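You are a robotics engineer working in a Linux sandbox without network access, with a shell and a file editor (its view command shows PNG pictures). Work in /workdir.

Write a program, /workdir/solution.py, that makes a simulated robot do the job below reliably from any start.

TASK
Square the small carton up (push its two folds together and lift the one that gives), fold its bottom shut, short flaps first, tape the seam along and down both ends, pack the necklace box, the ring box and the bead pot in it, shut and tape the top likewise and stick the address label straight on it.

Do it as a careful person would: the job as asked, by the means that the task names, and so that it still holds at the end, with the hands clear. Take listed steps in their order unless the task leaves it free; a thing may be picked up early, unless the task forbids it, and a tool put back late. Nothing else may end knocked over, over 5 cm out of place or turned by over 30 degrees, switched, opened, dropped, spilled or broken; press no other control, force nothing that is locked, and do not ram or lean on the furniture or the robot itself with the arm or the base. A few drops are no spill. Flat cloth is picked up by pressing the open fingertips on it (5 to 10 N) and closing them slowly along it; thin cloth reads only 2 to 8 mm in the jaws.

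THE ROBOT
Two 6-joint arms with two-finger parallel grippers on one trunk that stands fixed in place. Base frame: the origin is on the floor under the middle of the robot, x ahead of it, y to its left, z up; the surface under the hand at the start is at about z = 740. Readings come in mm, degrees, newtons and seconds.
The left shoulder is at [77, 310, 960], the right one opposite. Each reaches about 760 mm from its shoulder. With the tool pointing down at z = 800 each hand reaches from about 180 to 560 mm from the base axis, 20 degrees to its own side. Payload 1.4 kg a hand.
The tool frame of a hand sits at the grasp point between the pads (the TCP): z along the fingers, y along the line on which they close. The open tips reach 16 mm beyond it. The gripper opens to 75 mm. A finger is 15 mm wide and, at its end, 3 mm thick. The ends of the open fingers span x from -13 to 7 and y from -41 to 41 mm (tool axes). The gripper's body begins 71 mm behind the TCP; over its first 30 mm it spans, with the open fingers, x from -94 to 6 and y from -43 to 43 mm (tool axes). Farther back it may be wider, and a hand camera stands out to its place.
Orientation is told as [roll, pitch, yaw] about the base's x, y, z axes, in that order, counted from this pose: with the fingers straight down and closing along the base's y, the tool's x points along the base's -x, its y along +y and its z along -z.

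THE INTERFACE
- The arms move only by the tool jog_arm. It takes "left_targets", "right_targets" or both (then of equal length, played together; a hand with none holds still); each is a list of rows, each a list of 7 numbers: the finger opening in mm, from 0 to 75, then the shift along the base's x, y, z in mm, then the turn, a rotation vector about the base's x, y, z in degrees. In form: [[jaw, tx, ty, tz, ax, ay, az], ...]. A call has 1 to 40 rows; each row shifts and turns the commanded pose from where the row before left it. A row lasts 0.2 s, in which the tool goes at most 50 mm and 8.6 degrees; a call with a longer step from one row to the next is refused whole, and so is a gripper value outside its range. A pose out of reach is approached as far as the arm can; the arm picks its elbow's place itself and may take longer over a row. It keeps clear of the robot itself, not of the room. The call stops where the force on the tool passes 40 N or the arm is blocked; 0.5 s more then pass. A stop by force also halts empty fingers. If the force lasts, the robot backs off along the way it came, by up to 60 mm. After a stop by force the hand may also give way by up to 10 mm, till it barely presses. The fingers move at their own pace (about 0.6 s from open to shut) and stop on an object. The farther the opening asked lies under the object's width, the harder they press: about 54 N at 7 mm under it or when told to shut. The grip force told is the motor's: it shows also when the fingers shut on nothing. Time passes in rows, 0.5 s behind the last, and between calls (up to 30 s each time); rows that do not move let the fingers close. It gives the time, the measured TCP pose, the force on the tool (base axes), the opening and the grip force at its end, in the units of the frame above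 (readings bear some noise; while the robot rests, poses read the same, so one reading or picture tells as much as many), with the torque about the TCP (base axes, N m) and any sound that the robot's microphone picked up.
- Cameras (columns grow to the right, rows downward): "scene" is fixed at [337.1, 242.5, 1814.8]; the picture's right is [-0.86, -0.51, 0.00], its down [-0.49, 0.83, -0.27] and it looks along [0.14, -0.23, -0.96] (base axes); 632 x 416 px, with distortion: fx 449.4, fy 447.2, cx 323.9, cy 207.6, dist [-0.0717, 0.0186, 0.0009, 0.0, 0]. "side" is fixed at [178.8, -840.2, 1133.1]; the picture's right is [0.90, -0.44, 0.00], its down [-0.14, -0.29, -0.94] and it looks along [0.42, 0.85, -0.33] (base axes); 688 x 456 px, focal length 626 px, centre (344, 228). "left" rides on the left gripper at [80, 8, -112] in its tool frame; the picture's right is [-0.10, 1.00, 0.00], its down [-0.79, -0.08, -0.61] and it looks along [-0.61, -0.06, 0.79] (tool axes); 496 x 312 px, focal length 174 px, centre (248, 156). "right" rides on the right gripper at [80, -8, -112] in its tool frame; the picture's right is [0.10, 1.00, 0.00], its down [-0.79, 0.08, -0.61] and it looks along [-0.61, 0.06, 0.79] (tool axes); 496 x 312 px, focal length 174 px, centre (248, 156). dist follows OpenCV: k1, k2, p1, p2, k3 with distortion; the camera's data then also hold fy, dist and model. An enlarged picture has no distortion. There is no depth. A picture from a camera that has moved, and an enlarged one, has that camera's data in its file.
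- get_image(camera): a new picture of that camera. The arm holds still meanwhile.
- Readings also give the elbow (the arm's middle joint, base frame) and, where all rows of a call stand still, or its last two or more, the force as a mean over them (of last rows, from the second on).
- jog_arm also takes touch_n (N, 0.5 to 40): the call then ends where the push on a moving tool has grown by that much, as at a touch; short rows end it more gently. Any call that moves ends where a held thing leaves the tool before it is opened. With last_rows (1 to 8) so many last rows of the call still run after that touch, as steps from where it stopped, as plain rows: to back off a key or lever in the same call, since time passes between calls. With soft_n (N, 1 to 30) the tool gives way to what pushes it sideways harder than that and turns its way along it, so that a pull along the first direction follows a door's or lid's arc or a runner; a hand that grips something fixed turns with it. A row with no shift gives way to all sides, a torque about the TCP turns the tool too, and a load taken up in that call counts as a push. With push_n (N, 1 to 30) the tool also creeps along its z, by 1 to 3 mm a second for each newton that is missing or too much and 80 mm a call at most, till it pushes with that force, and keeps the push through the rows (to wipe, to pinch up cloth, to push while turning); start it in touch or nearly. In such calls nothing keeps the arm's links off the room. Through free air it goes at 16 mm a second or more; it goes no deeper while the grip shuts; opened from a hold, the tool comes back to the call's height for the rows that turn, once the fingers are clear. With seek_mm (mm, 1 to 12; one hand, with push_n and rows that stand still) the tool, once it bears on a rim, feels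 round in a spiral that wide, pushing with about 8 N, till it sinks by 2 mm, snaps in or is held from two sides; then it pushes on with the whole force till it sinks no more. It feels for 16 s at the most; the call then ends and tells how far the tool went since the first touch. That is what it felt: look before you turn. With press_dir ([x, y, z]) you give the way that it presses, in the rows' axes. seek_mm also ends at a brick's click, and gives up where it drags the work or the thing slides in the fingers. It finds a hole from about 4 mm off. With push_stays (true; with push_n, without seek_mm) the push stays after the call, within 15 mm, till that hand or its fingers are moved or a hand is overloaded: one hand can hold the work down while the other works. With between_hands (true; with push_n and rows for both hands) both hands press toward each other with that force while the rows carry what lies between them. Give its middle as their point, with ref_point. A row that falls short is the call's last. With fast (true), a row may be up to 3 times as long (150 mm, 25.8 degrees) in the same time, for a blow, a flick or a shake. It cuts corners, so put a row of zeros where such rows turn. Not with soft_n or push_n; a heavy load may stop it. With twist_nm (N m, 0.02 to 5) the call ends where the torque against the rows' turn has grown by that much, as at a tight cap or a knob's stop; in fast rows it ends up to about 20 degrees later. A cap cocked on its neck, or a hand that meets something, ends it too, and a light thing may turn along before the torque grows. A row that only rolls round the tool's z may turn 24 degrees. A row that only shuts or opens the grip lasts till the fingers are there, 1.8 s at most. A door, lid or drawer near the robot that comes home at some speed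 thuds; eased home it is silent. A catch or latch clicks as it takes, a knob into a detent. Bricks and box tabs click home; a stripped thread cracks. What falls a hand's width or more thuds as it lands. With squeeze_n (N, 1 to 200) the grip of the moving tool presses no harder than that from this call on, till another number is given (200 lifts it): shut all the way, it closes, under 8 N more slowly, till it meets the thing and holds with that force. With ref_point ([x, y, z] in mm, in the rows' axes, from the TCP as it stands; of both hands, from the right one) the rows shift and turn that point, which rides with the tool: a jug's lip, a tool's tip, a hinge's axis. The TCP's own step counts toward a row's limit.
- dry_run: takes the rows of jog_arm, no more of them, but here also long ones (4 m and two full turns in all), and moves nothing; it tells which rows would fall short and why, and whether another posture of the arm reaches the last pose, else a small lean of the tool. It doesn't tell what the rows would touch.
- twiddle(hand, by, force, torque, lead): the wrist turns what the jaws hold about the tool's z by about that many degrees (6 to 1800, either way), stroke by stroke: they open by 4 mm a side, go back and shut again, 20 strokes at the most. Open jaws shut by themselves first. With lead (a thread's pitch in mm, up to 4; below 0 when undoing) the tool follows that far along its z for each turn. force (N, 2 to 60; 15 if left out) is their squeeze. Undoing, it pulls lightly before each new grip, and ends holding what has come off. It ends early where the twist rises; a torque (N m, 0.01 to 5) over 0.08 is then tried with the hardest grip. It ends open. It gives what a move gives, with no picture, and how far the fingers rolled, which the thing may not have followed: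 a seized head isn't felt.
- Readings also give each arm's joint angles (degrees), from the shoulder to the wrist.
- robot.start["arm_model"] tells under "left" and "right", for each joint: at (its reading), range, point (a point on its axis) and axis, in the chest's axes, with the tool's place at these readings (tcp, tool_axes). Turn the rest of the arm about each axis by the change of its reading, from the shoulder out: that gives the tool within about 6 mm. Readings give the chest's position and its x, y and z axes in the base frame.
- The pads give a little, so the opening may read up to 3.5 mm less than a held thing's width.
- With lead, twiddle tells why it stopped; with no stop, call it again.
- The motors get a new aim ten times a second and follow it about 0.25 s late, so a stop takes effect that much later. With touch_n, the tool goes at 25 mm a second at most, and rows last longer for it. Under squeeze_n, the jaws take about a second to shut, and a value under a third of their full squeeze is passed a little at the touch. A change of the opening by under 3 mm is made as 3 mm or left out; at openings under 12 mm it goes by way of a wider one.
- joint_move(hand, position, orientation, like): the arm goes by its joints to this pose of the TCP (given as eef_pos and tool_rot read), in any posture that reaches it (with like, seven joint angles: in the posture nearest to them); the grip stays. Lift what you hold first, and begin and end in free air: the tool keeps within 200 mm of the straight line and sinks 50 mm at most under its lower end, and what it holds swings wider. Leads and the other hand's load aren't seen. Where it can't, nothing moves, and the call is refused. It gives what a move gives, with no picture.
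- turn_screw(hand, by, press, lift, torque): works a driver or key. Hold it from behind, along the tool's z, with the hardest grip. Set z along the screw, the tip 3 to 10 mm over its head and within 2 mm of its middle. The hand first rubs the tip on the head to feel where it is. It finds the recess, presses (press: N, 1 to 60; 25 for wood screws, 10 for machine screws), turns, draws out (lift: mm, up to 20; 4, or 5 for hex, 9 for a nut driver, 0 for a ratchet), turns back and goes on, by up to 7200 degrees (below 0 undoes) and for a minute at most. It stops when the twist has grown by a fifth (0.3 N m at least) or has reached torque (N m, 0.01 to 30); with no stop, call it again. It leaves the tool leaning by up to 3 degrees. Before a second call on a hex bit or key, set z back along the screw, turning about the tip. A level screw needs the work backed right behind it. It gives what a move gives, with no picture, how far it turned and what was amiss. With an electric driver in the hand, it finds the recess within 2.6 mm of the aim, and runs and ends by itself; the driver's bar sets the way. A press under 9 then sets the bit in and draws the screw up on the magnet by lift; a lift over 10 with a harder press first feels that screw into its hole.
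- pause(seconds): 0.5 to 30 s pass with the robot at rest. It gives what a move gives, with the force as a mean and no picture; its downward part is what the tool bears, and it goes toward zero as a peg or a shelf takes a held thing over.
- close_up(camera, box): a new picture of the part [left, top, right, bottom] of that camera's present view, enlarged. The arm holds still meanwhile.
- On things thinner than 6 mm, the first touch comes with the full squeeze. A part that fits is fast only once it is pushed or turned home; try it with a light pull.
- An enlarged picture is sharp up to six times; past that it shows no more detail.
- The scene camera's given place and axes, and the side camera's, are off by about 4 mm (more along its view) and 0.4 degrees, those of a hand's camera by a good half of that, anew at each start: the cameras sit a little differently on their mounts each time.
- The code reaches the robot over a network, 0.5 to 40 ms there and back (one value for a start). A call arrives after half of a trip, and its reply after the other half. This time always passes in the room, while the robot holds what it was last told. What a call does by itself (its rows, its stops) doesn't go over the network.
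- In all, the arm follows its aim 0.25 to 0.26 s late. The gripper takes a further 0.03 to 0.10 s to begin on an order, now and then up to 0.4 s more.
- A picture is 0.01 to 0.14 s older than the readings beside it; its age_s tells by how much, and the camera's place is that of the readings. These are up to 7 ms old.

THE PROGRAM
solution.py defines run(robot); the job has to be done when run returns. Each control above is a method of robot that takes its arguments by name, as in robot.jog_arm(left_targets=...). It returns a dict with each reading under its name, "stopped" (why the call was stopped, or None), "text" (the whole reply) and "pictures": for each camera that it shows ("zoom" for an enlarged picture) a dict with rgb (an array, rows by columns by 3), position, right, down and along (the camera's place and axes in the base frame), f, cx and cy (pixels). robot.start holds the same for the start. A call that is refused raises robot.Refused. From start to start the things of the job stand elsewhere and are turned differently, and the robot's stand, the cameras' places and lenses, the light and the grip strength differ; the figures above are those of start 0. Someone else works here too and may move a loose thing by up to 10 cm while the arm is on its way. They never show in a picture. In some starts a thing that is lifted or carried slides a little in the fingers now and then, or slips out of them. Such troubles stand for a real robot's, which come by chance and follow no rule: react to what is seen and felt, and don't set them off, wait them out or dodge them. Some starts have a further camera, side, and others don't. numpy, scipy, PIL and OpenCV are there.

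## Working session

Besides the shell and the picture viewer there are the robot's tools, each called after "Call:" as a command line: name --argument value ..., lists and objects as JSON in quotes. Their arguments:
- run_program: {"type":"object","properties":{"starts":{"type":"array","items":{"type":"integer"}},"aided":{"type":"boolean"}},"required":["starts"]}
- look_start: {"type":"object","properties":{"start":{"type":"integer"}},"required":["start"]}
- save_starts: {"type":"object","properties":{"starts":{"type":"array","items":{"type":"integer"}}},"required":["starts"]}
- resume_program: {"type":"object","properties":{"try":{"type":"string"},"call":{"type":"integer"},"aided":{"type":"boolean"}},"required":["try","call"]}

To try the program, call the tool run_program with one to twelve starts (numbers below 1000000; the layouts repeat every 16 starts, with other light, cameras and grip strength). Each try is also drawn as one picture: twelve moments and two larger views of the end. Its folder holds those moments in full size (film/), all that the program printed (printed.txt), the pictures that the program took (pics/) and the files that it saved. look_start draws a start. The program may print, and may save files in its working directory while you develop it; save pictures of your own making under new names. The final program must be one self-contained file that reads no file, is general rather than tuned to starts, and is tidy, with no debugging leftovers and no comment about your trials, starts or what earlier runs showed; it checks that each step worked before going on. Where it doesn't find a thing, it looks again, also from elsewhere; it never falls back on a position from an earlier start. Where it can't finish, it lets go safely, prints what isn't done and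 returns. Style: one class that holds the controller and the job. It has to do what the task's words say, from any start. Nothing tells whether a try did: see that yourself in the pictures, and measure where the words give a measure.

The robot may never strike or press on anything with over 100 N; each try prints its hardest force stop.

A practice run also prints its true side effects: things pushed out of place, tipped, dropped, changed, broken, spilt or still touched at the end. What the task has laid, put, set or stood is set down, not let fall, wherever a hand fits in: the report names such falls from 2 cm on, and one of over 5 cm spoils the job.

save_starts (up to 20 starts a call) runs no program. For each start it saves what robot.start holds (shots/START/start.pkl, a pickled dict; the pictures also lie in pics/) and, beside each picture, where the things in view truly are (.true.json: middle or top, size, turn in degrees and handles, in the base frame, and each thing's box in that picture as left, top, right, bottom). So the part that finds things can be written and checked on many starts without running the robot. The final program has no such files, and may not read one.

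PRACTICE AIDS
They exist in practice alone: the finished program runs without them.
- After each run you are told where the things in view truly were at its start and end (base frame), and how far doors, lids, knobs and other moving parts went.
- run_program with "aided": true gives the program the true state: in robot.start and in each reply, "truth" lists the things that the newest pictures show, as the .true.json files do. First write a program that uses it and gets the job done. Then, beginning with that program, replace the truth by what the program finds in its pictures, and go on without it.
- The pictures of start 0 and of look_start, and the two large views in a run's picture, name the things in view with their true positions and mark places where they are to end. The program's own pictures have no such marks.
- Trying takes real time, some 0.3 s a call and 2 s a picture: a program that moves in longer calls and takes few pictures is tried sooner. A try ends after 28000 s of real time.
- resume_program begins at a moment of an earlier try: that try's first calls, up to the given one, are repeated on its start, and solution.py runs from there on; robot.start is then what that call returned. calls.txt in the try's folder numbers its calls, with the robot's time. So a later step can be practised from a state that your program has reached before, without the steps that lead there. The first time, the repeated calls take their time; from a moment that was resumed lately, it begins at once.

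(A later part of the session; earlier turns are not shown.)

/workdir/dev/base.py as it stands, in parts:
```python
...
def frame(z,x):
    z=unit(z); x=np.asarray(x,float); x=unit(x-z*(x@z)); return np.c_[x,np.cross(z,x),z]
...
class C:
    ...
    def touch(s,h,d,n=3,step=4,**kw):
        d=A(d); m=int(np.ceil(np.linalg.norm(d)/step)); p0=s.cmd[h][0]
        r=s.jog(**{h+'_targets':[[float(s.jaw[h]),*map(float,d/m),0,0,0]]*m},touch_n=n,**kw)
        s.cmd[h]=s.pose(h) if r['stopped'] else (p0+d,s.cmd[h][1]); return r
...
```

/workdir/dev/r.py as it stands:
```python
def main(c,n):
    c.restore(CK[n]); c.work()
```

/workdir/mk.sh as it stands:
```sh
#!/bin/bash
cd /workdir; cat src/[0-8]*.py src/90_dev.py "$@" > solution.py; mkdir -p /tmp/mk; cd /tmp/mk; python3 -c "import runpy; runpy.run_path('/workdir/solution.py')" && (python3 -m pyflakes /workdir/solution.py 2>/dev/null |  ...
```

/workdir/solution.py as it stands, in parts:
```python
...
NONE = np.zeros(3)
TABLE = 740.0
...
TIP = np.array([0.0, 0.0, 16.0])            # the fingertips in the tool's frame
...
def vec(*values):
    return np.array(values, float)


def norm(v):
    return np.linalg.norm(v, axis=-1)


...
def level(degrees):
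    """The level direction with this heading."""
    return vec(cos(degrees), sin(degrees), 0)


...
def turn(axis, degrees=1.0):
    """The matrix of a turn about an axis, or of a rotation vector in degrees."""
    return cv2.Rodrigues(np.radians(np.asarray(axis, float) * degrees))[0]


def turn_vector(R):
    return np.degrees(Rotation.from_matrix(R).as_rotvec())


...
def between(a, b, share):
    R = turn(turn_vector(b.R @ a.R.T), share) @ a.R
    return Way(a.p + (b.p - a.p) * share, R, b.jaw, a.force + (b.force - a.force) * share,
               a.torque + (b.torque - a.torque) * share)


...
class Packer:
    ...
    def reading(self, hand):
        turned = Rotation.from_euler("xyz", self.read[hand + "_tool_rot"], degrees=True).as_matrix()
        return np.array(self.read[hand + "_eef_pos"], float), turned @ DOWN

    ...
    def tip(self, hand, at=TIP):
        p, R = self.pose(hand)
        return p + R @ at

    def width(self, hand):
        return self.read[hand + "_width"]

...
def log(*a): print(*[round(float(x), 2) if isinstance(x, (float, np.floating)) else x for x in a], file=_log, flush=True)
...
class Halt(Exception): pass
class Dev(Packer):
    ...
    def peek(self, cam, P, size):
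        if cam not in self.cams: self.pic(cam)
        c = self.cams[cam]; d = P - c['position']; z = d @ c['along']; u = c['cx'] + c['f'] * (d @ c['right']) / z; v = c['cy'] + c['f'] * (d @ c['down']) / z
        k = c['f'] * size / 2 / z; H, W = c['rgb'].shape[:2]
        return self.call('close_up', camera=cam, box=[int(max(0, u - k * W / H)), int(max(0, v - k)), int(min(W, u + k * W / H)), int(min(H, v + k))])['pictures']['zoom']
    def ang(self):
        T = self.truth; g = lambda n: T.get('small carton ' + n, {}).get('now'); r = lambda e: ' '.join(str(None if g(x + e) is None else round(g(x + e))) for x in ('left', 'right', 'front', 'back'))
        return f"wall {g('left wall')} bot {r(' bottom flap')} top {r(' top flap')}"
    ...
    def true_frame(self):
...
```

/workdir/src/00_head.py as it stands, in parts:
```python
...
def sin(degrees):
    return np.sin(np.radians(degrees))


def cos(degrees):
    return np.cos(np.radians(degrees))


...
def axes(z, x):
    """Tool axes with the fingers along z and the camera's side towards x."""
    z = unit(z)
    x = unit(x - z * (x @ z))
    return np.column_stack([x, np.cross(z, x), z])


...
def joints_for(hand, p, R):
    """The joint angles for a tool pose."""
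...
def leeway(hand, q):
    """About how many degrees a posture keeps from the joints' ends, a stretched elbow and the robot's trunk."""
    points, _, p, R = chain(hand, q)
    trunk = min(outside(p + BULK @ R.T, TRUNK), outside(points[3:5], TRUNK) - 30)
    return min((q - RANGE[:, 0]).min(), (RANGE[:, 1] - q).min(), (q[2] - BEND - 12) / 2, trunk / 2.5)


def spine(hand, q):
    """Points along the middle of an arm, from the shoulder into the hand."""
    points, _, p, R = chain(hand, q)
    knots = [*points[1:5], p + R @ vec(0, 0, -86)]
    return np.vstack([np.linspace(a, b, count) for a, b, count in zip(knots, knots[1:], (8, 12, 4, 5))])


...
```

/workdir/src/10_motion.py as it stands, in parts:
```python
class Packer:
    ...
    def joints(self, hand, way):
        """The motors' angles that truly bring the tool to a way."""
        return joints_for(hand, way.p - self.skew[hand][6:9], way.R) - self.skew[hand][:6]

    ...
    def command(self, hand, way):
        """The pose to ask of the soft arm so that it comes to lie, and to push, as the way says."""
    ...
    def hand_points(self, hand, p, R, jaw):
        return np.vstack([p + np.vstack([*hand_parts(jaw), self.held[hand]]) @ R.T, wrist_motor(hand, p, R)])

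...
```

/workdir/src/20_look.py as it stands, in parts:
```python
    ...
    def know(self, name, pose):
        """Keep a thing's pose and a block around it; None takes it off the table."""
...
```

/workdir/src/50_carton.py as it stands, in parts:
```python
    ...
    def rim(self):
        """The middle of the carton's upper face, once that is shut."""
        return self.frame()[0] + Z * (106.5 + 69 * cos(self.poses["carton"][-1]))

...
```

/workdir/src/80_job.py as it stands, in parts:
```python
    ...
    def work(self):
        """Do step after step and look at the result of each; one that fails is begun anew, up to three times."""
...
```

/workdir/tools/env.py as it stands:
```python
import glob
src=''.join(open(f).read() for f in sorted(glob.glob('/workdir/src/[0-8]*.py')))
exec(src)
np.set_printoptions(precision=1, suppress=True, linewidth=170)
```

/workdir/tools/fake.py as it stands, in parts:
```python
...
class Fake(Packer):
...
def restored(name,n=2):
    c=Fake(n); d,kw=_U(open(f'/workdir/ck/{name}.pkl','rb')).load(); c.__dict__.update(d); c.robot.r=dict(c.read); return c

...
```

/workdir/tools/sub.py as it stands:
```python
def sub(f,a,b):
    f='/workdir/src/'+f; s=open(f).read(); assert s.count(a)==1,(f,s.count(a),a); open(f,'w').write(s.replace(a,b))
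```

```bash
cd /workdir && ls runs/114_start60/pics | tail -22; cat tools/mont.py | head -20; sed -n '/^20[0-7] /p;/^19[0-9] /p' runs/114_start60/calls.txt | head -5; tail -25 runs/114_start60/calls.txt
```

```text
227_zoom.json
227_zoom.png
229_zoom.json
229_zoom.png
231_zoom.json
231_zoom.png
233_zoom.json
233_zoom.png
235_zoom.json
235_zoom.png
237_zoom.json
237_zoom.png
251_zoom.json
251_zoom.png
252_zoom.json
252_zoom.png
255_zoom.json
255_zoom.png
263_zoom.json
263_zoom.png
264_zoom.json
264_zoom.png
import sys, cv2, numpy as np
def mont(files, out, cols=2, scale=1.0, labels=None):
    ims=[cv2.imread(f) if isinstance(f,str) else f for f in files]
    ims=[cv2.resize(i,None,fx=scale,fy=scale,interpolation=cv2.INTER_CUBIC if scale>1 else cv2.INTER_AREA) for i in ims]
    h=max(i.shape[0] for i in ims); w=max(i.shape[1] for i in ims)
    rows=(len(ims)+cols-1)//cols
    M=np.zeros((rows*h,cols*w,3),np.uint8)
    for k,i in enumerate(ims):
        r,c=divmod(k,cols); M[r*h:r*h+i.shape[0],c*w:c*w+i.shape[1]]=i
        lab=labels[k] if labels else ('/'.join(files[k].split('/')[-3:]) if isinstance(files[k],str) else str(k))
        cv2.putText(M,lab,(c*w+3,r*h+12),0,0.4,(0,255,255),1)
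    cv2.imwrite(out,M)
if __name__=='__main__':
    mont(sys.argv[4:],sys.argv[1],int(sys.argv[2]),float(sys.argv[3]))
190 330.6 s close_up
191 330.9 s close_up
192 335.3 s jog_arm
193 340.4 s jog_arm
194 340.4 s close_up
204 348.8 s close_up
205 350.4 s jog_arm
206 352.7 s jog_arm
207 354.2 s jog_arm
208 355.6 s jog_arm
209 357.9 s jog_arm
210 359.2 s jog_arm
211 360.6 s jog_arm
212 361.5 s jog_arm
213 362.4 s jog_arm
214 366.7 s jog_arm
215 373.1 s jog_arm
216 373.1 s close_up
217 373.4 s close_up
218 377.8 s jog_arm
219 383.2 s jog_arm
220 383.2 s close_up
221 385.6 s jog_arm
222 386.9 s jog_arm
223 389.3 s jog_arm
224 390.6 s jog_arm
225 394.8 s jog_arm
226 400.3 s jog_arm
227 400.3 s close_up
228 400.6 s close_up
```

```bash
cd /workdir && ls runs/114_start60/pics/*.png | tr '\n' ' ' | tail -c 900; P=runs/114_start60/pics; python3 tools/mont.py view/a.png 3 0.8 $P/227_zoom.png $P/229_zoom.png $P/231_zoom.png $P/233_zoom.png $P/235_zoom.png $P/237_zoom.png
```

```text
tart60/pics/194_zoom.png runs/114_start60/pics/196_zoom.png runs/114_start60/pics/198_zoom.png runs/114_start60/pics/200_zoom.png runs/114_start60/pics/202_zoom.png runs/114_start60/pics/204_zoom.png runs/114_start60/pics/206_zoom.png runs/114_start60/pics/209_zoom.png runs/114_start60/pics/211_zoom.png runs/114_start60/pics/213_zoom.png runs/114_start60/pics/215_zoom.png runs/114_start60/pics/217_zoom.png runs/114_start60/pics/219_zoom.png runs/114_start60/pics/222_zoom.png runs/114_start60/pics/223_zoom.png runs/114_start60/pics/227_zoom.png runs/114_start60/pics/229_zoom.png runs/114_start60/pics/231_zoom.png runs/114_start60/pics/233_zoom.png runs/114_start60/pics/235_zoom.png runs/114_start60/pics/237_zoom.png runs/114_start60/pics/251_zoom.png runs/114_start60/pics/252_zoom.png runs/114_start60/pics/255_zoom.png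 runs/114_start60/pics/263_zoom.png runs/114_start60/pics/264_zoom.png 
```

View /workdir/view/a.png

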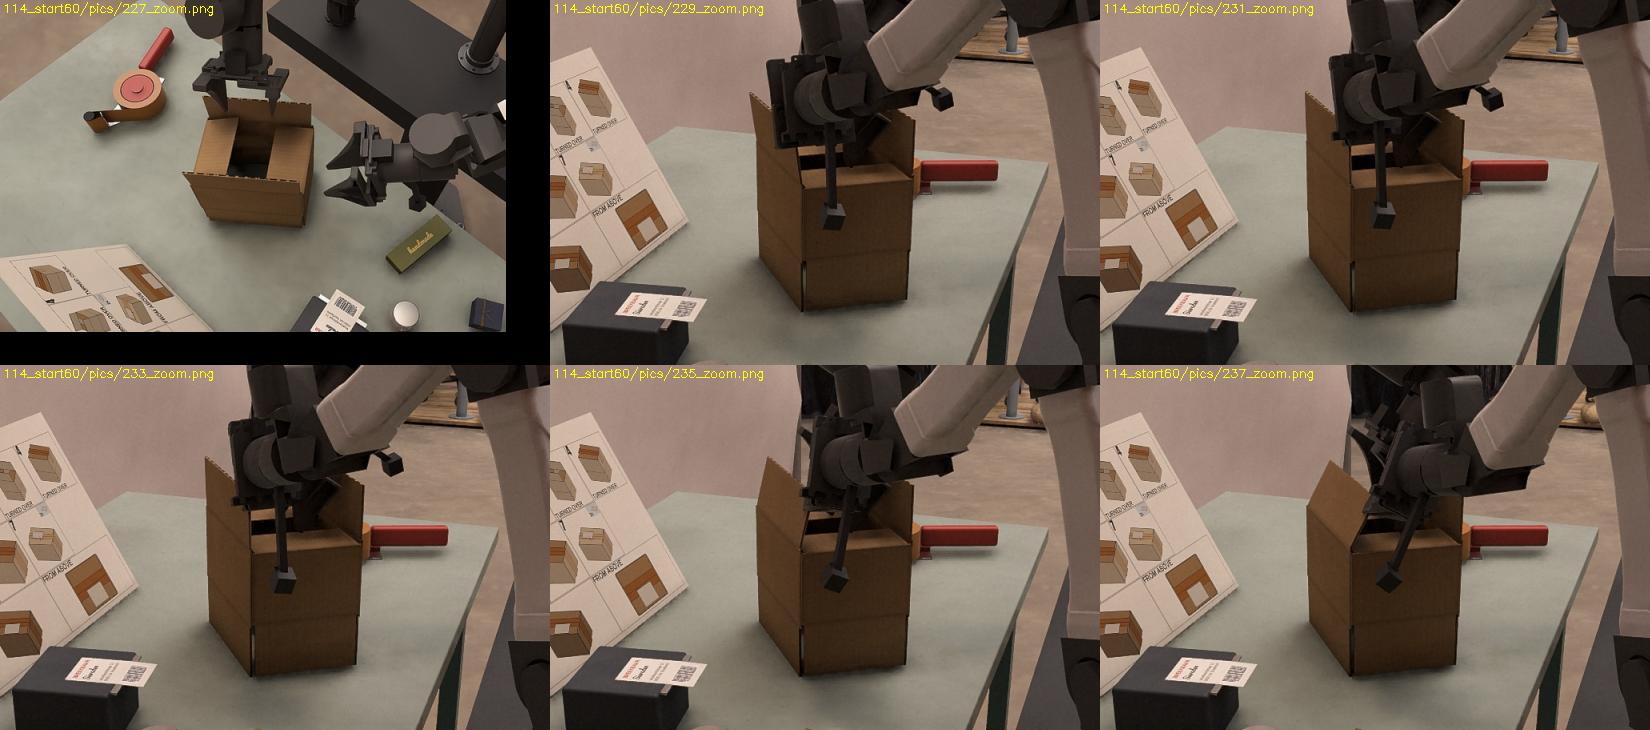

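```bash
cd /workdir && sed -n '1305,1322p' runs/112_start58/solution.py | cut -c1-150 | grep -n "pinch" | head -20; cat > dev/trace.py <<'E'
SPLIT=[None]; COUNT=[1]; PARTS=[1]
_mv=Dev.move
def mv(self,left=None,right=None,**kw):
    names=[f.name for f in traceback.extract_stack()]
    if self.offset is None: self.offset=(NONE,NONE)
    if set(SPLIT)&set(names) and 'travel' not in names:
        li=lambda w:[None] if w is None else [w] if isinstance(w,Way) else list(w)
        L,R=li(left),li(right)
        for k in range(max(len(L),len(R))):
          A,B=L[min(k,len(L)-1)],R[min(k,len(R)-1)]; w0=dict(self.way)
          for j in range(1,PARTS[0]+1):
            a,b=[None if w is None else between(w0[h],w,j/PARTS[0]) for h,w in (('left',A),('right',B))]
            try: _mv(self,a,b,**kw)
            finally:
              th=self.things.get('carton',self.things.get('flat carton'))[0]
              self.peek('side' if 'side' in self.cams else 'scene', th.p+Z*20, 480)
              try: p,ex,up=self.true_frame(); o,d=self.offset; p=o+turn(Z,d[2])@(p-o)+vec(*d[:2],0)
              except Exception: p=ex=up=NONE
              pose=self.poses.get('carton',self.poses.get('flat carton'))
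              o,s,f=vec(*pose[:2],TABLE),level(pose[2]),level(pose[2]+90); M=np.column_stack([s,f,Z]); I=lambda v:np.round(v).astype(int)
              log(f'#{self.n}',I((p-o)@M),I(ex@M*100)[1:],I(up@M*100)[1],self.ang().split(' top')[0 if not self.seams else 1],*[x for h,w in (('left',a),('right',b)) if w is not None for x in (h[0],I((self.tip(h)-o)@M),I((self.tip(h)-w.p-w.R@TIP)@M),I(turn_vector(self.pose(h)[1]@w.R.T)@M),round(self.width(h)),'lag',round(norm(self.asked[h][0]-self.reading(h)[0])),round(norm(turn_vector(self.asked[h][1]@self.reading(h)[1].T))),'F',I(vec(*self.read[h+'_ft_force'])@M))])
    else: _mv(self,left,right,**kw)
Dev.move=mv
_ns=Dev.next_step
def ns(self):
    COUNT[0]-=1
    if COUNT[0]<0: raise Halt()
    return _ns(self)
Dev.next_step=ns
E
cat > dev/a.py <<'E'
CK={'60':'114_60_191','53':'112_53_56','58':'112_58_54'}
SPLIT[:]=['fold_long']; COUNT[0]=2; PARTS[0]=2
E
./mk.sh dev/r.py dev/trace.py dev/a.py
```

```text
4:        self.approach(pinch(0, 45, back=60), hold(110) if side == 1 else self.way["right"])
5:        self.move(pinch(0, 45), hold(-10) if side == 1 else None, speed=100, rest=1)
6:        self.go("left", pinch(0), rest=3)
9:        self.go("left", [pinch(angle, 0, 7, twist) for angle, twist in ((0, 0), (15, 0.3), (30, 0.15), (45, 0))], speed=60, spin=30)
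13:        self.go("left", [pinch(angle, 0, 5) for angle in (60, 84)], speed=60, spin=30, rest=2)
17:        self.go("left", [pinch(60, 0, 3), pinch(42)])
18:        self.go("left", pinch(42, 34), rest=1)
built
```

Call:
resume_program --try "114_start60" --call 191 --aided true

```text
start 60: the program ran to its end; ended at 405 s after 50 calls; force stops 0; side effects: none; picture: runs/115_start60/film.png
truly, at the start (base frame, mm): small carton middle [436.0, -63.0, 742.0], turned -106.0 degrees; necklace box middle [336.0, 152.0, 753.0], turned 171.0 degrees; small carton inside top [393.0, -50.0, 813.0], turned -106.0 degrees; ring box middle [367.0, 334.0, 758.0], turned 117.0 degrees; bead pot middle [475.0, 218.0, 767.0], turned -163.0 degrees; address label middle [570.0, 131.0, 815.0], turned -81.0 degrees; small carton front bottom flap middle [353.0, -38.0, 742.0], turned to 0.0 degrees (shut 90.0, open 0.0); small carton left bottom flap middle [365.0, -11.0, 748.0], turned to 0.0 degrees (shut 90.0, open 0.0); small carton back bottom flap middle [313.0, -173.0, 751.0], turned to 0.0 degrees (shut 90.0, open 0.0); small carton left wall middle [444.0, -34.0, 748.0], turned to 2.0 degrees (shut 90.0, open 0.0); small carton back wall middle [396.0, -197.0, 751.0], turned to 178.0 degrees (shut 90.0, open 0.0); small carton left top flap middle [523.0, -57.0, 748.0], turned to 0.0 degrees (shut 90.0, open 0.0); small carton front top flap middle [519.0, -87.0, 742.0], turned to 0.0 degrees (shut 90.0, open 0.0); small carton back top flap middle [479.0, -221.0, 751.0], turned to 0.0 degrees (shut 90.0, open 0.0); label feeder middle [607.0, 137.0, 777.0], turned -81.0 degrees
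truly, at the end (base frame, mm): small carton middle [405.0, -221.0, 861.0], turned -49.0 degrees; necklace box middle [336.0, 152.0, 753.0], turned 171.0 degrees; small carton inside top [459.0, -173.0, 906.0], turned -49.0 degrees; ring box middle [367.0, 334.0, 758.0], turned 117.0 degrees; bead pot middle [475.0, 218.0, 767.0], turned -163.0 degrees; address label middle [570.0, 131.0, 815.0], turned -81.0 degrees; red tape gun middle [448.0, -562.0, 769.0], turned 20.0 degrees; small carton front bottom flap middle [405.0, -221.0, 948.0], turned to 0.1 degrees (shut 90.0, open 0.0); small carton right bottom flap middle [506.0, -224.0, 910.0], turned to 87.7 degrees (shut 90.0, open 0.0); small carton front top flap middle [406.0, -220.0, 775.0], turned to 1.1 degrees (shut 90.0, open 0.0); small carton right wall middle [528.0, -252.0, 861.0], turned to 87.4 degrees (shut 90.0, open 0.0)
truly, parts that move: small carton front bottom flap turns from 90 (shut) to 0 (open) degrees: 0 at the start, 0 to 0.1 on the way, 0.1 at the end; small carton left bottom flap turns from 90 (shut) to 0 (open) degrees: 0 at the start, 0 to 134.5 on the way, 76.1 at the end; small carton back bottom flap turns from 90 (shut) to 0 (open) degrees: 0 at the start, -25.9 to 42.6 on the way, 21.1 at the end; small carton left wall turns from 90 (shut) to 0 (open) degrees: 2 at the start, 2 to 87.5 on the way, 87.4 at the end; small carton back wall turns from 90 (shut) to 0 (open) degrees: 178 at the start, 92.5 to 178 on the way, 92.6 at the end; small carton left top flap turns from 90 (shut) to 0 (open) degrees: 0 at the start, 0 to 0 on the way, 0 at the end; small carton front top flap turns from 90 (shut) to 0 (open) degrees: 0 at the start, -0.6 to 3.4 on the way, 1.1 at the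 end; small carton back top flap turns from 90 (shut) to 0 (open) degrees: 0 at the start, 0 to 0.9 on the way, 0.7 at the end
trouble: an arm was stopped (stopped in row 2 (left hand): the arm was blocked; the commanded pose is now the measured one)
trouble: the carton has been moved
```

```bash
cd /workdir && grep -vE '^confirm [0-9]{1,2}$' runs/115_start60/log.txt | cut -c1-220
```

```text
STEP #191 331s fold the bottom's far flap
#196 [  5  -4 121] [-1  0] 0 wall 87.2 bot 92 69 0 -8 l [-110   72  232] [-4  0 -2] [0 0 0] 45 lag 4 1 F [-1  1  1] r [  0 -12 228] [0 0 3] [0 0 0] 74 lag 3 0 F [0 1 1]
#198 [  6  -4 121] [-1  0] 0 wall 87.2 bot 90 89 0 -8 l [-82  73 225] [-3  1  1] [0 0 0] 45 lag 4 0 F [-1  0  0] r [  1 -10 176] [ 1  2 11] [1 0 0] 74 lag 11 1 F [ 0 -1  3]
#200 [  5  -3 122] [-1  0] 0 wall 87.5 bot 90 89 0 -1 l [-81  73 226] [-3  1  1] [0 0 0] 3 lag 3 0 F [-1  0  0]
#202 [  5  -3 122] [-1  0] 0 wall 87.5 bot 90 89 0 -1 l [-81  73 226] [-3  1  1] [0 0 0] 3 lag 3 0 F [1 0 1]
#204 [  6  -3 121] [-2  0] 0 wall 87.5 bot 90 89 0 -1 l [-81  74 224] [-3  2 -1] [0 0 0] 2 lag 35 6 F [-2  0  4]
#206 [  6  -3 121] [-2  0] 0 wall 87.5 bot 90 89 0 -1 l [-81  73 223] [-3  1 -2] [0 1 0] 2 lag 70 12 F [-2  0  8]
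#208 [  6  -3 121] [-2  0] 0 wall 87.3 bot 90 89 0 6 l [-81  67 223] [-3  2 -1] [0 0 0] 2 lag 72 12 F [-1  0  9]
#210 [  7  -3 121] [-3  0] 0 wall 87.2 bot 90 89 0 14 l [-80  60 222] [-2  2 -1] [0 1 0] 2 lag 72 13 F [ 0 -1  9]
#212 [  7  -3 121] [-3  0] 0 wall 87.2 bot 90 89 0 21 l [-80  54 220] [-2  2 -1] [-1  1  0] 2 lag 75 13 F [-4  1  7]
#214 [  6  -3 122] [-2  0] 0 wall 87.4 bot 90 90 0 29 l [-81  47 217] [-3  2 -2] [0 0 0] 2 lag 76 13 F [-2  1  8]
#216 [  6  -3 121] [-2  0] 0 wall 87.3 bot 90 90 0 36 l [-80  42 214] [-2  2 -1] [0 1 0] 2 lag 77 13 F [1 0 8]
   !#217 stopped in row 2 (left hand): the arm was blocked; the commanded pose is now the measured one
#218 [  8  -1 124] [-3  1] 2 wall 87.2 bot 90 90 0 43 l [-79  37 215] [0 3 5] [-1 -1  1] 2 lag 0 0 F [-1  0  1]
TROUBLE #218 an arm was stopped (stopped in row 2 (left hand): the arm was blocked; the commanded pose is now the measured one) ['fold_long:1313', 'go:522', 'mv:1960', 'move:1866', 'move:519', 'play:545']
   m#229 0.05 [ 459 -171  -49    0   -2   73   73    0   -3    0] [ 460.3 -174.5  -49.3] wall 87.4 bot 76 88 0 21 top 0 0 1 1
STEP #230 378s fold the bottom's far flap
confirm 1345
TROUBLE #233 the carton has been moved ['fold_long:1308', 'approach:649', 'confirm:838']
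   m#240 0.06 [ 459 -171  -48    0   -2   73   73    0   -3    0] [ 460.3 -174.5  -49.3] wall 87.4 bot 76 88 0 21 top 0 0 1 1
END cpu 2.65
```

```bash
cd /workdir && cat tools/fake.py && cat > dev/q20.py <<'E'
exec(open('/workdir/tools/fake.py').read())
import sys
c=restored(sys.argv[1])
print(c.poses['carton'], c.skew)
middle, seam, across = c.rim(), *c.frame()[1:]; side=1
def hold(up, aside=12): return touch(middle - across * aside + Z * up, axes(turn(seam, 33) @ -Z, -across), 75)
def pinch(angle, jaw=0.0, down=0.0, twist=0.0, back=0.0):
    T, forward = turn(seam, side * angle), -Z * cos(72) + seam * sin(72)
    point = middle - Z * 3.5 + side * across * 70 - seam * 82 + T @ (Z * 54 + side * across * 2 - forward * back)
    way = touch(point, T @ axes(forward, -Z), jaw, -Z * down, at=vec(0, 0, 12))
    return way._replace(torque=way.torque + side * seam * twist)
pr,Rr=c.command('right',hold(-10)); qr=joints_for('right',pr,Rr); HR=c.hand_points('right',pr,Rr,75); SR=spine('right',qr)
for a,d in ((0,7),(15,7),(30,7),(37,7),(45,7),(45,0),(60,5),(84,5),(84,0)):
    p,R=c.command('left',pinch(a,0,d)); q=joints_for('left',p,R); H=c.hand_points('left',p,R,0); S=spine('left',q)
    print(a,d,p,q,'leeway',round(leeway('left',q),1),'hh',norm(H[:,None]-HR).min().round(),'ss',norm(S[:,None]-SR).min().round(),'hs',norm(H[:,None]-SR).min().round(),norm(S[:,None]-HR).min().round())
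E
python3 dev/q20.py 114_60_191
```

```text
exec(open('/workdir/tools/env.py').read())
import traceback, pickle, json, time
log=lambda *a:None
class FakeRobot:
    class Refused(Exception): pass
    def __init__(s,n):
        s.start=pickle.load(open(f'/workdir/shots/{n}/start.pkl','rb')); s.r={k:v for k,v in s.start.items() if k!='pictures'}; s.n=0; s.rows=0
    def jog_arm(s,left_targets=None,right_targets=None,**kw):
        s.n+=1
        for h,rows in (('left',left_targets),('right',right_targets)):
            if rows is None: continue
            assert 1<=len(rows)<=40
            p=np.array(s.r[h+'_eef_pos'],float); R=Rotation.from_euler('xyz',s.r[h+'_tool_rot'],degrees=True).as_matrix()
            for r in rows:
                assert norm(vec(*r[1:4]))<=50 and norm(vec(*r[4:]))<=8.6 and 0<=r[0]<=75,r
                p=p+r[1:4]; R=turn(r[4:])@R
            s.r[h+'_eef_pos']=p; s.r[h+'_tool_rot']=Rotation.from_matrix(R).as_euler('xyz',degrees=True); s.r[h+'_width']=max(rows[-1][0],getattr(s,'thick',0))
        s.rows+=len(left_targets or right_targets)
        return dict(s.r,text='',stopped=None)
class Fake(Packer):
    def __init__(s,n):
        super().__init__(FakeRobot(n)); d=json.load(open(f'/workdir/shots/{n}/pics/000_scene.true.json')); s.T={t['name']:t for t in (d if isinstance(d,list) else d['things'])}
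        for cam in ('side','left','right'):
            try: d=json.load(open(f'/workdir/shots/{n}/pics/000_{cam}.true.json'))
            except Exception: continue
            for t in (d if isinstance(d,list) else d['things']): s.T.setdefault(t['name'],t)
        s.top=np.array([[250,-800],[1000,-800],[1000,560],[250,560]],np.float32)
        P=lambda k:(*s.T[k]['centre'][:2],s.T[k]['yaw'])
        for k,name in (('red tape gun','tape gun'),('small carton','flat carton'),*[(g,g) for g in GOODS]):
            if k in s.T: s.know(name,(*P(k),*[0]*(name in GOODS)))
            elif name=='tape gun': s.know(name,(520,-520,5))
            elif name=='flat carton': s.know(name,{8:(475,-180,-90),11:(419,-271,-63)}.get(n%16,(450,-150,-90)))
            else: pass
        x,y,yaw=P('address label'); s.label=(x,y,yaw); s.know('feeder',(*(vec(x,y,0)-38*level(yaw-90))[:2],yaw)); s.gun_home=s.poses.get('tape gun'); s.least=99
    def trace(s,*a): pass
    def reading(s,h): return s.command(h,s.way[h]._replace(force=NONE,torque=NONE)) if h in s.way else super().reading(h)
    trace_label=note_tape=confirm=trace
    def survey(s):
        s.find_label(); s.surveyed=True; sweep=grid(np.linspace(-106,106,9),np.linspace(-75,150,8),(50,)); s.rolling=max(ROLLING,key=lambda place:min(s.gap(placed([sweep],*place)[0],FIXED),45))
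    def measure(s):
        if 'flat carton' in s.poses: s.know('flat carton',None)
    def packed_in(s,name): s.packed[name]=NONE; return True
    def find_label(s): s.know("label",(*s.label[:2],s.label[2]+90)); return vec(*s.label[:2],815),s.label[2]+90
    def label_stuck(s): return True
    def sight(s,*a): pass
    def next_step(s):
        r=super().next_step()
        if r: s.robot.thick=22 if 'tape' in r[0] and 'slide' not in r[0] else 0 if 'pack' in r[0] or 'square' in r[0] else 2; s.steps=getattr(s,'steps',[])+[r[0]]
        return r
    def look(s,c): return View(*[0]*8)
    def overview(s,*a): return View(*[0]*8)
    def locate(s,name,views,guess,*a,**k): return vec(*guess),0.05
    def measure_flat(s): pass
    def tip(s,h,at=TIP):
        p=super().tip(h,at)
        if at is NIB:
            l=s.tip('left'); return l+unit(p-l)*(337 if p[2]<800 else 320)
        return p
    def pick(s,hand,name,plan):
        s.robot.thick=size_of(name,s.poses[name])[1]-1; r=super().pick(hand,name,plan); s.robot.thick=0; return r
    def move(s,left=None,right=None,**kw):
        for h,ws in (('left',left),('right',right)):
            for w in ([] if ws is None else [ws] if isinstance(ws,Way) else ws):
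                q=s.joints(h,w); sl=leeway(h,q); s.least=min(s.least,sl)
                fn=[f.name for f in traceback.extract_stack()]
                if 'travel' in fn: continue
                name=[n for n in fn if n not in ('move','go','settle','dab','run','let_go')][-1]+('T' if s.seams else '')+h[0]
                d=s.__dict__.setdefault('stat',{}).setdefault(name,[99,99,'',0]); d[3]=max(d[3],round(norm(s.command(h,w)[0]-s.command(h,w._replace(force=NONE,torque=NONE))[0])))
                d[0]=min(d[0],round(sl))
                pts=s.hand_points(h,*w[:3]); skip={'lift_gun':['tape gun'],'lay_gun':['tape gun'],'take_label':['label','feeder']}.get(name[:-1].rstrip('T'),[])
                for t in s.things:
                    if t in FIXED and t not in skip or t in GOODS and name[:4] not in ('pick','set_'):
                        g=s.gap(pts,[t])
                        if g<d[1]: d[1]=round(g); d[2]=t
        return super().move(left,right,**kw)
class _U(pickle.Unpickler):
    def persistent_load(self, n): return globals()[n]
def restored(name,n=2):
    c=Fake(n); d,kw=_U(open(f'/workdir/ck/{name}.pkl','rb')).load(); c.__dict__.update(d); c.robot.r=dict(c.read); return c

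fit=lambda s,sh,g,sp:(vec(*g),0,0)
sample=lambda v,i,p:np.tile(vec(0,0,1,1,1,0,0),(len(p),1))
[ 463.4 -164.7  -53.7    0.    -1.7   73.    73.     0.    -3.     0. ] {'left': array([  0.2,  -0.5,   0.5,  -3.6,   2.9,   0.2, -18.5,   0.6,   1.9,  -1.6,  -1.1,  -0.7]), 'right': array([-0.3, -0.1,  0.1,  2.2, -1.6,  1.8,  8.3, -1.2,  1.4,  3.7,  2.3,  0.5])}
0 7 [449.1 -27.  891.2] [ 34.   24.9 111.9 -11.3  69.6  -6.4] leeway 43.1 hh 50.0 ss 244.0 hs 165.0 154.0
15 7 [437.  -34.  884.9] [ 39.3  23.4 115.9 -14.5  78.6 -18.3] leeway 45.1 hh 48.0 ss 234.0 hs 137.0 152.0
30 7 [428.2 -42.2 876.6] [ 44.5  23.9 119.7 -20.7  87.2 -30.5] leeway 47.0 hh 48.0 ss 227.0 hs 123.0 150.0
37 7 [425.3 -46.4 872.1] [ 46.8  25.  121.3 -24.5  91.  -36.4] leeway 47.8 hh 44.0 ss 224.0 hs 122.0 149.0
45 7 [422.9 -51.3 866.8] [ 49.1  26.9 123.  -29.7  95.  -43.5] leeway 44.6 hh 49.0 ss 222.0 hs 117.0 148.0
45 0 [446.2 -74.9 937.8] [ 49.1  24.3 120.9 -38.9  95.6 -44.7] leeway 47.5 hh 32.0 ss 189.0 hs 100.0 108.0
60 5 [427.2 -67.8 875.1] [ 52.8  31.6 124.6 -43.7 101.5 -57.9] leeway 33.7 hh 42.0 ss 209.0 hs 109.0 136.0
84 5 [427.5 -78.8 854.2] [ 55.7  44.8 124.9 -64.5 107.1 -82.5] leeway 11.1 hh 63.0 ss 215.0 hs 140.0 136.0
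84 0 [435.6 -89.4 903.5] [ 55.7  42.9 123.7 -71.1 107.3 -83.8] leeway 14.6 hh 31.0 ss 189.0 hs 111.0 118.0
```

```bash
cd /workdir && cat dev/q8b.py; cat src/60_tape.py; grep -h "was blocked" runs/*/log.txt | grep TROUBLE | sed 's/.*measured one)//' | sort | uniq -c | sort -rn | head -20
```

```text
exec(open('/workdir/tools/fake.py').read())
import sys
for n in map(int,sys.argv[1:]):
    t=time.time(); c=Fake(n); g=c.poses['tape gun']; 
    c.know('tape gun',{5:(444,-408,5),1:(548,-613,5),14:(449,-613,5)}.get(n,g)); c.gun_home=None
    print('== layout',n,c.poses['tape gun']); c.work(); print(c.steps[-3:],len(c.steps),c.robot.n,round(c.least,1),round(time.time()-t)); print({k:v for k,v in c.stat.items() if v[0]<6 or v[1]<15})
    # ---------------------------------------------------------------- the tape gun
    # Its frame lies in the roller: x forward, y along the roller, z up as it is used. A grip is the tool's pose in it.

    @staticmethod
    def gun_frame(pose, up=0.0):
        """The frame of the gun that lies on its side."""
        Q = turn(Z, pose[2])
        return vec(*pose[:2], TABLE + 29 + up) + Q @ vec(142, -52, 0), np.column_stack([Q[:, 0], -Z, Q[:, 1]])

    @staticmethod
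    def gun_grip(slant, side):
        """A grip across the handle, with the camera on the roll's side (1) or away from it (-1)."""
        return vec(-192, 9, 30), axes(vec(sin(slant), cos(slant), 0), side * X)

    @staticmethod
    def gun_way(grip, roller, G, push=NONE, weight=4.7, jaw=0.0):
        """The way that brings the gun's frame to a pose, bears its weight and pushes with the roller."""
        p = roller + G @ grip[0]
        torque = np.cross(roller - p, push) + np.cross(roller + G @ vec(-130, 0, 45) - p, weight * Z)
        return Way(p, G @ grip[1], jaw, push + weight * Z, torque / 1000)

    def gun_ease(self, grip, *poses):
        return self.ease("right", [self.gun_way(grip, *self.gun_frame(pose, up), jaw=55) for pose in poses for up in (0, 70)],
                         self.others("tape gun"))

    def gun_ready(self, pose, need=4):
        """Whether the gun would lie out of the carton's way, and so that it can be taken up for taping."""
        return pose[1] < -482 - 7 * need and self.gun_ease(self.gun_grip(*TAPING_GRIP), pose) > need

    def ready_place(self, home):
        """Such a pose that is near the gun's own place."""
        changes = sorted(grid((0, -25, -50, 25), range(-175, 51, 25), range(-90, 91, 5)), key=norm)
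        return next((home + change for change in changes if self.gun_ready(home + change, 9)), home)

    def lift_gun(self, plan):
        """Grip the gun where it is seen and lift it; plan(pose) gives the grip and the pose to lay it down in."""
        for _ in range(6):
            pose = self.poses["tape gun"]
            self.travel("right", self.gun_way(plan(pose)[0], *self.gun_frame(pose, 80), weight=0, jaw=75))
            if not self.is_there("right", "tape gun", 15):
                continue
            pose = self.poses["tape gun"]
            grip, goal = plan(pose)
            way = self.gun_way(grip, *self.gun_frame(pose), weight=0, jaw=55)
            if norm(turn_vector(way.R @ self.way["right"].R.T)) > 25:
                continue
            miss = self.settle("right", way._replace(p=way.p + Z * 45))
            if not self.is_there("right", "tape gun", 12):
                continue
            self.go("right", way._replace(p=way.p + miss), speed=80, rest=1)
            self.go("right", self.shifted("right", jaw=0), rest=4)
            if abs(self.width("right") - 22) < 4:
                (roller, G), (p, R) = self.gun_frame(pose), self.pose("right")
                self.grip = (p - roller) @ G, G.T @ R
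                self.gun_home = pose if self.gun_home is None else self.gun_home
                self.take("right", "tape gun", pose)
                self.go("right", self.gun_way(self.grip, *self.gun_frame(pose, 30)), speed=60)
                return goal
            self.let_go("right", 55)
            self.go("right", self.shifted("right", Z * 80))
        raise Trouble("the tape gun can't be gripped")

    def lay_gun(self, pose):
        self.travel("right", self.gun_way(self.grip, *self.gun_frame(pose, 30)))
        self.go("right", self.gun_way(self.grip, *self.gun_frame(pose, 10)), speed=60)
        self.go("right", self.gun_way(self.grip, *self.gun_frame(pose), weight=1), speed=25, rest=1)
        self.let_go("right", 55)
        self.know("tape gun", pose)
        self.go("right", self.shifted("right", Z * 80))

    def move_gun(self, place):
        """Lay the gun down in the pose that place(home) gives, or turned as far towards it as the wrist allows."""
        def plan(pose):
            goal = place(pose if self.gun_home is None else self.gun_home)
            grips = [self.gun_grip(slant, side) for side, slant in product((-1, 1), (20, 30, 10, 40, 0, -20))]
            for need, short in product((7, 2), sorted(range(-160, 181, 20), key=abs)):
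                for grip in grips:
                    if self.gun_ease(grip, pose) > need and self.gun_ease(grip, goal + Z * short) > need:
                        return grip, goal + Z * short
            raise Trouble("the tape gun is out of reach")

        self.lay_gun(self.lift_gun(plan))

    def take_gun(self):
        """Take the gun up as it is held for taping; gives where it lay."""
        def plan(pose):
            if not self.gun_ready(pose, 1):
                raise Trouble("the tape gun has been moved")
            return self.gun_grip(*TAPING_GRIP), pose

        return self.lift_gun(plan)

    def tape_seam(self):
        """Lay the tape up the right end, along the seam and down the left end, while the left hand holds the carton."""
        middle, seam, across = self.rim(), *self.frame()[1:]
        aside = 0.0

        def gun(along, up, pitch, push=0.0, down=0.0):
            G = np.column_stack([seam * cos(pitch) - Z * sin(pitch), across, seam * sin(pitch) + Z * cos(pitch)])
            return self.gun_way(self.grip, middle + seam * along + across * aside + Z * up, G, seam * push - Z * down)

        def run(*step, left=None, speed=40):
            """Move the gun; gives where the roller has got to, and steers it back to the seam."""
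            nonlocal aside
            self.move(left, gun(*step), speed=speed, rest=1)
            p, R = self.pose("right")
            along, off, up = (p - R @ self.grip[1].T @ self.grip[0] - middle) @ np.column_stack([seam, across, Z])
            aside = np.clip(aside - 0.4 * off, -10, 10); self.note_tape(f'{vec(*step)} {aside:.1f}', vec(along, off, up))
            return along, up

        def hold(up, jaw, down=0.0, brace=0.0, off=0.0, lean=0.0):
            R = turn(seam, -lean) @ axes(seam * sin(41) - Z * cos(41), -seam)
            return touch(middle + seam * 10 + across * off + Z * up, R, jaw, seam * brace - Z * down)

        def beside(up, down=0.0, brace=0.0):
            R = turn(seam, -44) @ turn(across, -28) @ turn(Z, -21) @ axes(-Z, -seam)
            return touch(middle - seam * 28 + across * 52 + Z * up, R, 0, seam * brace - Z * down)

        self.approach(hold(85, 75, off=11, lean=14), gun(155, -46, 92))
        self.go("left", [hold(59, 75, off=11, lean=14), hold(59, 75, lean=14), hold(46, 75),      # one finger outside each flap
                         hold(20, 75, 6), hold(12, 50, 8), hold(0, 40, 15)], speed=50, rest=2)
        run(135, -46, 92)
        run(122, -46, 92)
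        run(115.5, -46, 92, speed=25)
        run(115.5, -46, 92, -5, left=hold(0, 40, 15, 2))
        wall = run(115.5, -18, 90, -5, -1)[0]
        for up, push in ((-11, 3.5), (-5, 3), *((up, 2.5) for up in range(0, 33, 4))):
            reached = run(wall, up, 88, -push, -1, left=hold(0, 40, 15, 0.4 * push))[0]
            if reached < wall - 16:
                break
        aside = 0.0
        run(min(reached, wall - 20), 12, 88, -1, 4, left=hold(0, 40, 15, 1))
        run(60, 12, 88, -1, 8)
        self.go("left", [hold(0, 40), hold(30, 40), beside(30)], speed=100)
        self.go("left", [beside(5), beside(0, 14)], speed=40, rest=1)
        for along, pitch in ((30, 79), (0, 70), (-30, 59), (-55, 50)):
            run(along, 12, pitch, -1, 9)
        reached, top = run(-74, 12, 36, -1, 7)
        for along in range(-82, -140, -5):
            reached, up = run(along, 12, 36, -1, 6 if reached > -92 else 4.5)
            if up < top - 9:
                break
        aside = 0.0
        run(-115.5, -12, 36, 1.5, 1)
        run(-115.5, -14, 36, 6.5, 1, left=beside(0, 14, -2.5))
        run(-115.5, -29, 38, 6.5, 1)
        run(-115.5, -44, 42, 6.5, 1)
        run(-115.5, -44, 55, 5, 1)
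        run(-115.5, -44, 55, left=beside(0, 14))
        run(-145, -44, 55)
        self.go("left", [beside(0), beside(40)], speed=100)
        self.reach_stage(5)
        self.park("left")

    def tape(self):
        """Tape the seam that is up, and look whether the tape lies along all of it and down both ends."""
        pose = self.take_gun()
        self.tape_seam()
        self.lay_gun(pose)
        self.park("right")
        self.measure()
        middle, seam, across = self.rim(), *self.frame()[1:]

        def taped(view, line):
            """Tape is redder than the card beside it, or brighter where it shines."""
            sheet = line[:, None] + across * vec(-56, -48, -8, 0, 8, 48, 56)[:, None]
            red, light = (np.median(tone[:, 2:5], axis=1) - np.median(tone[:, (0, 1, 5, 6)], axis=1)
                          for tone in (sample(view, view.red, sheet), sample(view, view.light, sheet)))
            log('tape', ((red + 0.25 * np.maximum(light, 0)) * 100).round().astype(int))
            return (red + 0.25 * np.maximum(light, 0) < 0.03).sum() < 2

        whole = taped(self.overview(middle, 330), middle + seam * np.arange(-96, 97, 8)[:, None])
        for hand, side in SIDE.items():
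            edge = middle - side * seam * 104
            view = self.look_at(hand, edge - Z * 30, 200, lambda way: 3 * side * (way.p + way.R @ LENS) @ seam, heights=(15, 25, 35, 45))
            whole &= taped(view, edge - Z * np.arange(9, 31, 3)[:, None])
            self.park(hand)
        if not whole:
            raise Trouble("the tape doesn't cover the seam and both ends")
        self.seams += 1
      1  ['tape:1504', 'tape_seam:1466', 'go:492', 'move:1776', 'move:489', 'play:515']
      1  ['tape:1497', 'tape_seam:1459', 'go:492', 'move:1766', 'move:489', 'play:515']
      1  ['fold_long:1317', 'go:522', 'move:1866', 'move:519', 'play:545']
      1  ['fold_long:1313', 'go:522', 'mv:1960', 'move:1866', 'move:519', 'play:545']
      1  ['fold_long:1313', 'go:522', 'mv:1957', 'move:1866', 'move:519', 'play:545']
```

```bash
cd /workdir && sed -i "s/d=s.__dict__.setdefault('stat',{}).setdefault(name,\[99,99,'',0\]);/d=s.__dict__.setdefault('stat',{}).setdefault(name,[99,99,'',0,0,0]); c1,c0=s.command(h,w),s.command(h,w._replace(force=NONE,torque=NONE)); d[4]=max(d[4],round(norm(turn_vector(c1[1]@c0[1].T)))); d[5]=np.maximum(d[5],np.abs(joints_for(h,*c1)-joints_for(h,*c0)).round());/" tools/fake.py && cat > dev/q21.py <<'E'
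exec(open('/workdir/tools/fake.py').read())
c=Fake(2); c.know('tape gun',(520,-560,5)); c.gun_home=None; c.work()
for k,v in c.stat.items():
    if v[3]>20: print(k,v[3:])
E
time python3 dev/q21.py; grep -B3 -A3 "was blocked" runs/*/log.txt | grep -v TROUBLE | grep -B3 -A1 'tape\|t#' | cut -c1-200 | head -20
```

```text
The carton is packed, taped and labelled.
lift_gunr [30, 5, array([0., 2., 1., 2., 4., 0.])]
lay_gunr [31, 5, array([0., 2., 1., 1., 4., 0.])]
square_upl [66, 13, array([5., 2., 1., 9., 8., 3.])]
square_upr [106, 24, array([ 6.,  2.,  3., 12., 18.,  1.])]
bend_overl [22, 3, array([1., 2., 1., 1., 3., 0.])]
bend_overr [29, 5, array([1., 2., 1., 1., 4., 1.])]
standl [21, 4, array([0., 1., 1., 2., 0., 0.])]
fold_shortl [66, 13, array([0., 2., 2., 8., 1., 1.])]
fold_shortr [47, 11, array([2., 2., 2., 6., 5., 2.])]
fold_longl [79, 14, array([0., 3., 2., 9., 1., 1.])]
carryl [28, 6, array([0., 0., 1., 3., 2., 1.])]
tape_seaml [106, 19, array([ 0.,  6.,  4., 10.,  8.,  2.])]
tape_seamr [47, 12, array([2., 2., 2., 6., 8., 8.])]
carryTl [42, 9, array([0., 1., 2., 5., 2., 1.])]
carryTr [33, 7, array([2., 1., 1., 5., 3., 2.])]
standTl [22, 4, array([0., 1., 1., 2., 0., 0.])]
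fold_shortTl [72, 13, array([0., 3., 2., 8., 1., 1.])]
fold_shortTr [51, 11, array([2., 2., 2., 6., 5., 2.])]
fold_longTl [81, 14, array([0., 3., 2., 9., 1., 1.])]
lift_gunTr [30, 5, array([0., 2., 1., 1., 4., 0.])]
tape_seamTl [106, 18, array([ 0.,  6.,  4., 10.,  8.,  2.])]
tape_seamTr [48, 12, array([2., 2., 2., 6., 8., 8.])]
lay_gunTr [31, 5, array([0., 2., 1., 2., 4., 0.])]
stick_labelTr [34, 6, array([0., 2., 1., 2., 1., 0.])]
runs/069_start2/log.txt-[-5.3, 4.9, 22.2] [ 510.7 -126.1  749.1] None
--
runs/077_start30/log.txt-CHECKPOINT cal30 077_start30 36
runs/077_start30/log.txt-{'tape gun': array([ 436.4, -617.6,    4.2]), 'feeder': array([569.6,  22.2,   0.5]), 'bead pot': array([391.6, 124.5,   1.9]), 'ring box': array([300. , 100. ,  31.5]), 'neck
runs/077_start30/log.txt-CHECKPOINT room30 077_start30 89
--
runs/081_start27/log.txt-
--
runs/103_start30/log.txt-   m#454 0.10 [ 445 -108  -38    0    1   86   86   39   36   90]  wall 89.1 bot 90 90 90 90 top 87 87 41 41
runs/103_start30/log.txt-STEP #455 1134s tape the top
runs/103_start30/log.txt-confirm 0
runs/103_start30/log.txt:   !#467 stopped in row 27 (left hand): the arm was blocked (hand on something outside); the commanded pose is now the measured one
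runs/103_start30/log.txt-   m#478 0.11 [ 451 -113  -37    0   -1   86   86   39   36   90]  wall 89.1 bot 90 90 90 90 top 87 87 47 47
runs/103_start30/log.txt-moved tape gun [ 438.8 -615.8   13.7] 0.09
runs/103_start30/log.txt-STEP #479 1194s tape the top
--
real	1m7.844s
user	1m7.671s
sys	0m0.086s
```

```bash
cd /workdir && cat >> dev/q20.py <<'E'
for a in (30,37,45):
    w=pinch(a); H=c.hand_points('left',w.p,w.R,2); w2=hold(0); HR=c.hand_points('right',w2.p,w2.R,75); D=norm(H[:,None]-HR); i,j=np.unravel_index(D.argmin(),D.shape)
    print(a,D.min(),i,len(H),(H[i]-w.p)@w.R,j,(HR[j]-w2.p)@w2.R)
    S,SR=spine('left',c.joints('left',w)),spine('right',c.joints('right',w2)); D=norm(S[:,None]-SR); print('  ss',D.min(),np.unravel_index(D.argmin(),D.shape))
E
python3 dev/q20.py 114_60_191 | tail -6
```

```text
30 41.2671329778428 41 144 [-25.  -8.  -5.] 17 [-60.   52.5 -35. ]
  ss 198.35683801511067 (np.int64(28), np.int64(28))
37 41.11407488526554 40 144 [-25.  -1.  -5.] 17 [-60.   52.5 -35. ]
  ss 194.09288061981408 (np.int64(28), np.int64(28))
45 40.91633988938567 11 144 [-25.   8.  -5.] 17 [-60.   52.5 -35. ]
  ss 190.397709335001 (np.int64(28), np.int64(28))
```

```bash
cd /workdir && grep -H "blocked" runs/*/log.txt runs/*/printed.txt | grep -v TROUBLE | sed 's/the commanded pose is now.*//' | cut -c1-170 | sort | uniq | tail -30
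```

```text
runs/050_start2/log.txt:   !#144 stopped in row 5 (left hand): the arm was blocked (hand on something outside); 
runs/056_start2/log.txt:   !#178 stopped in row 4 (left hand): the arm was blocked; 
runs/057_start2/log.txt:   !#179 stopped in row 4 (left hand): the arm was blocked; 
runs/057_start2/log.txt:stopped in row 4 (left hand): the arm was blocked; 
runs/060_start2/log.txt:   !#226 stopped in row 9 (right hand): the arm was blocked; 
runs/069_start2/log.txt:   !#45 stopped in row 2 (left hand): the arm was blocked (hand on something outside); 
runs/069_start2/log.txt:   !#56 stopped in row 2 (left hand): the arm was blocked (hand on something outside); 
runs/069_start2/log.txt:   !#73 stopped in row 2 (left hand): the arm was blocked (hand on something outside); 
runs/069_start2/log.txt:   !#89 stopped in row 2 (left hand): the arm was blocked (hand on something outside); 
runs/077_start30/log.txt:   !#96 stopped in row 12 (right hand): the arm was blocked; 
runs/077_start30/printed.txt:<run_path>.Trouble: an arm was stopped (stopped in row 12 (right hand): the arm was blocked; 
runs/078_start27/log.txt:   !#85 stopped in row 13 (right hand): the arm was blocked; 
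runs/078_start27/log.txt:<run_path>.Trouble: an arm was stopped (stopped in row 13 (right hand): the arm was blocked; 
runs/078_start27/printed.txt:FAILED Trouble('an arm was stopped (stopped in row 13 (right hand): the arm was blocked; 
runs/079_start27/log.txt:   !#95 stopped in row 4 (right hand): the arm was blocked; 
runs/079_start27/log.txt:<run_path>.Trouble: an arm was stopped (stopped in row 4 (right hand): the arm was blocked; 
runs/079_start27/printed.txt:FAILED Trouble('an arm was stopped (stopped in row 4 (right hand): the arm was blocked; 
runs/080_start27/log.txt:   !#88 stopped in row 15 (right hand): the arm was blocked; 
runs/081_start27/log.txt:   !#99 stopped in row 4 (right hand): the arm was blocked; 
runs/081_start27/log.txt:<run_path>.Trouble: an arm was stopped (stopped in row 4 (right hand): the arm was blocked; 
runs/081_start27/printed.txt:FAILED Trouble('an arm was stopped (stopped in row 4 (right hand): the arm was blocked; 
runs/103_start30/log.txt:   !#467 stopped in row 27 (left hand): the arm was blocked (hand on something outside); 
runs/103_start30/printed.txt:trouble: an arm was stopped (stopped in row 27 (left hand): the arm was blocked (hand on something outside); 
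runs/105_start30/log.txt:   !#467 stopped in row 27 (left hand): the arm was blocked (hand on something outside); 
runs/112_start58/log.txt:   !#185 stopped in row 9 (left hand): the arm was blocked; 
runs/112_start58/printed.txt:trouble: an arm was stopped (stopped in row 9 (left hand): the arm was blocked; 
runs/114_start60/log.txt:   !#205 stopped in row 3 (left hand): the arm was blocked; 
runs/114_start60/printed.txt:trouble: an arm was stopped (stopped in row 3 (left hand): the arm was blocked; 
runs/115_start60/log.txt:   !#217 stopped in row 2 (left hand): the arm was blocked; 
runs/115_start60/printed.txt:trouble: an arm was stopped (stopped in row 2 (left hand): the arm was blocked; 
```

```bash
cd /workdir && python3 - <<'E'
exec(open('/workdir/tools/sub.py').read())
sub('50_carton.py','((0, 0), (15, 0.3), (30, 0.15), (45, 0))], speed=60, spin=30)','((0, 0), (15, 0.3), (34, 0.15))], speed=60, spin=30)')
sub('50_carton.py','[pinch(angle, 0, 5) for angle in (60, 84)]','[pinch(45, 0, 7), pinch(60, 0, 5), pinch(84, 0, 5)]')
E
sed -i 's/COUNT\[0\]=2/COUNT[0]=1/' dev/a.py; ./mk.sh dev/r.py dev/trace.py dev/a.py
```

```text
built
```

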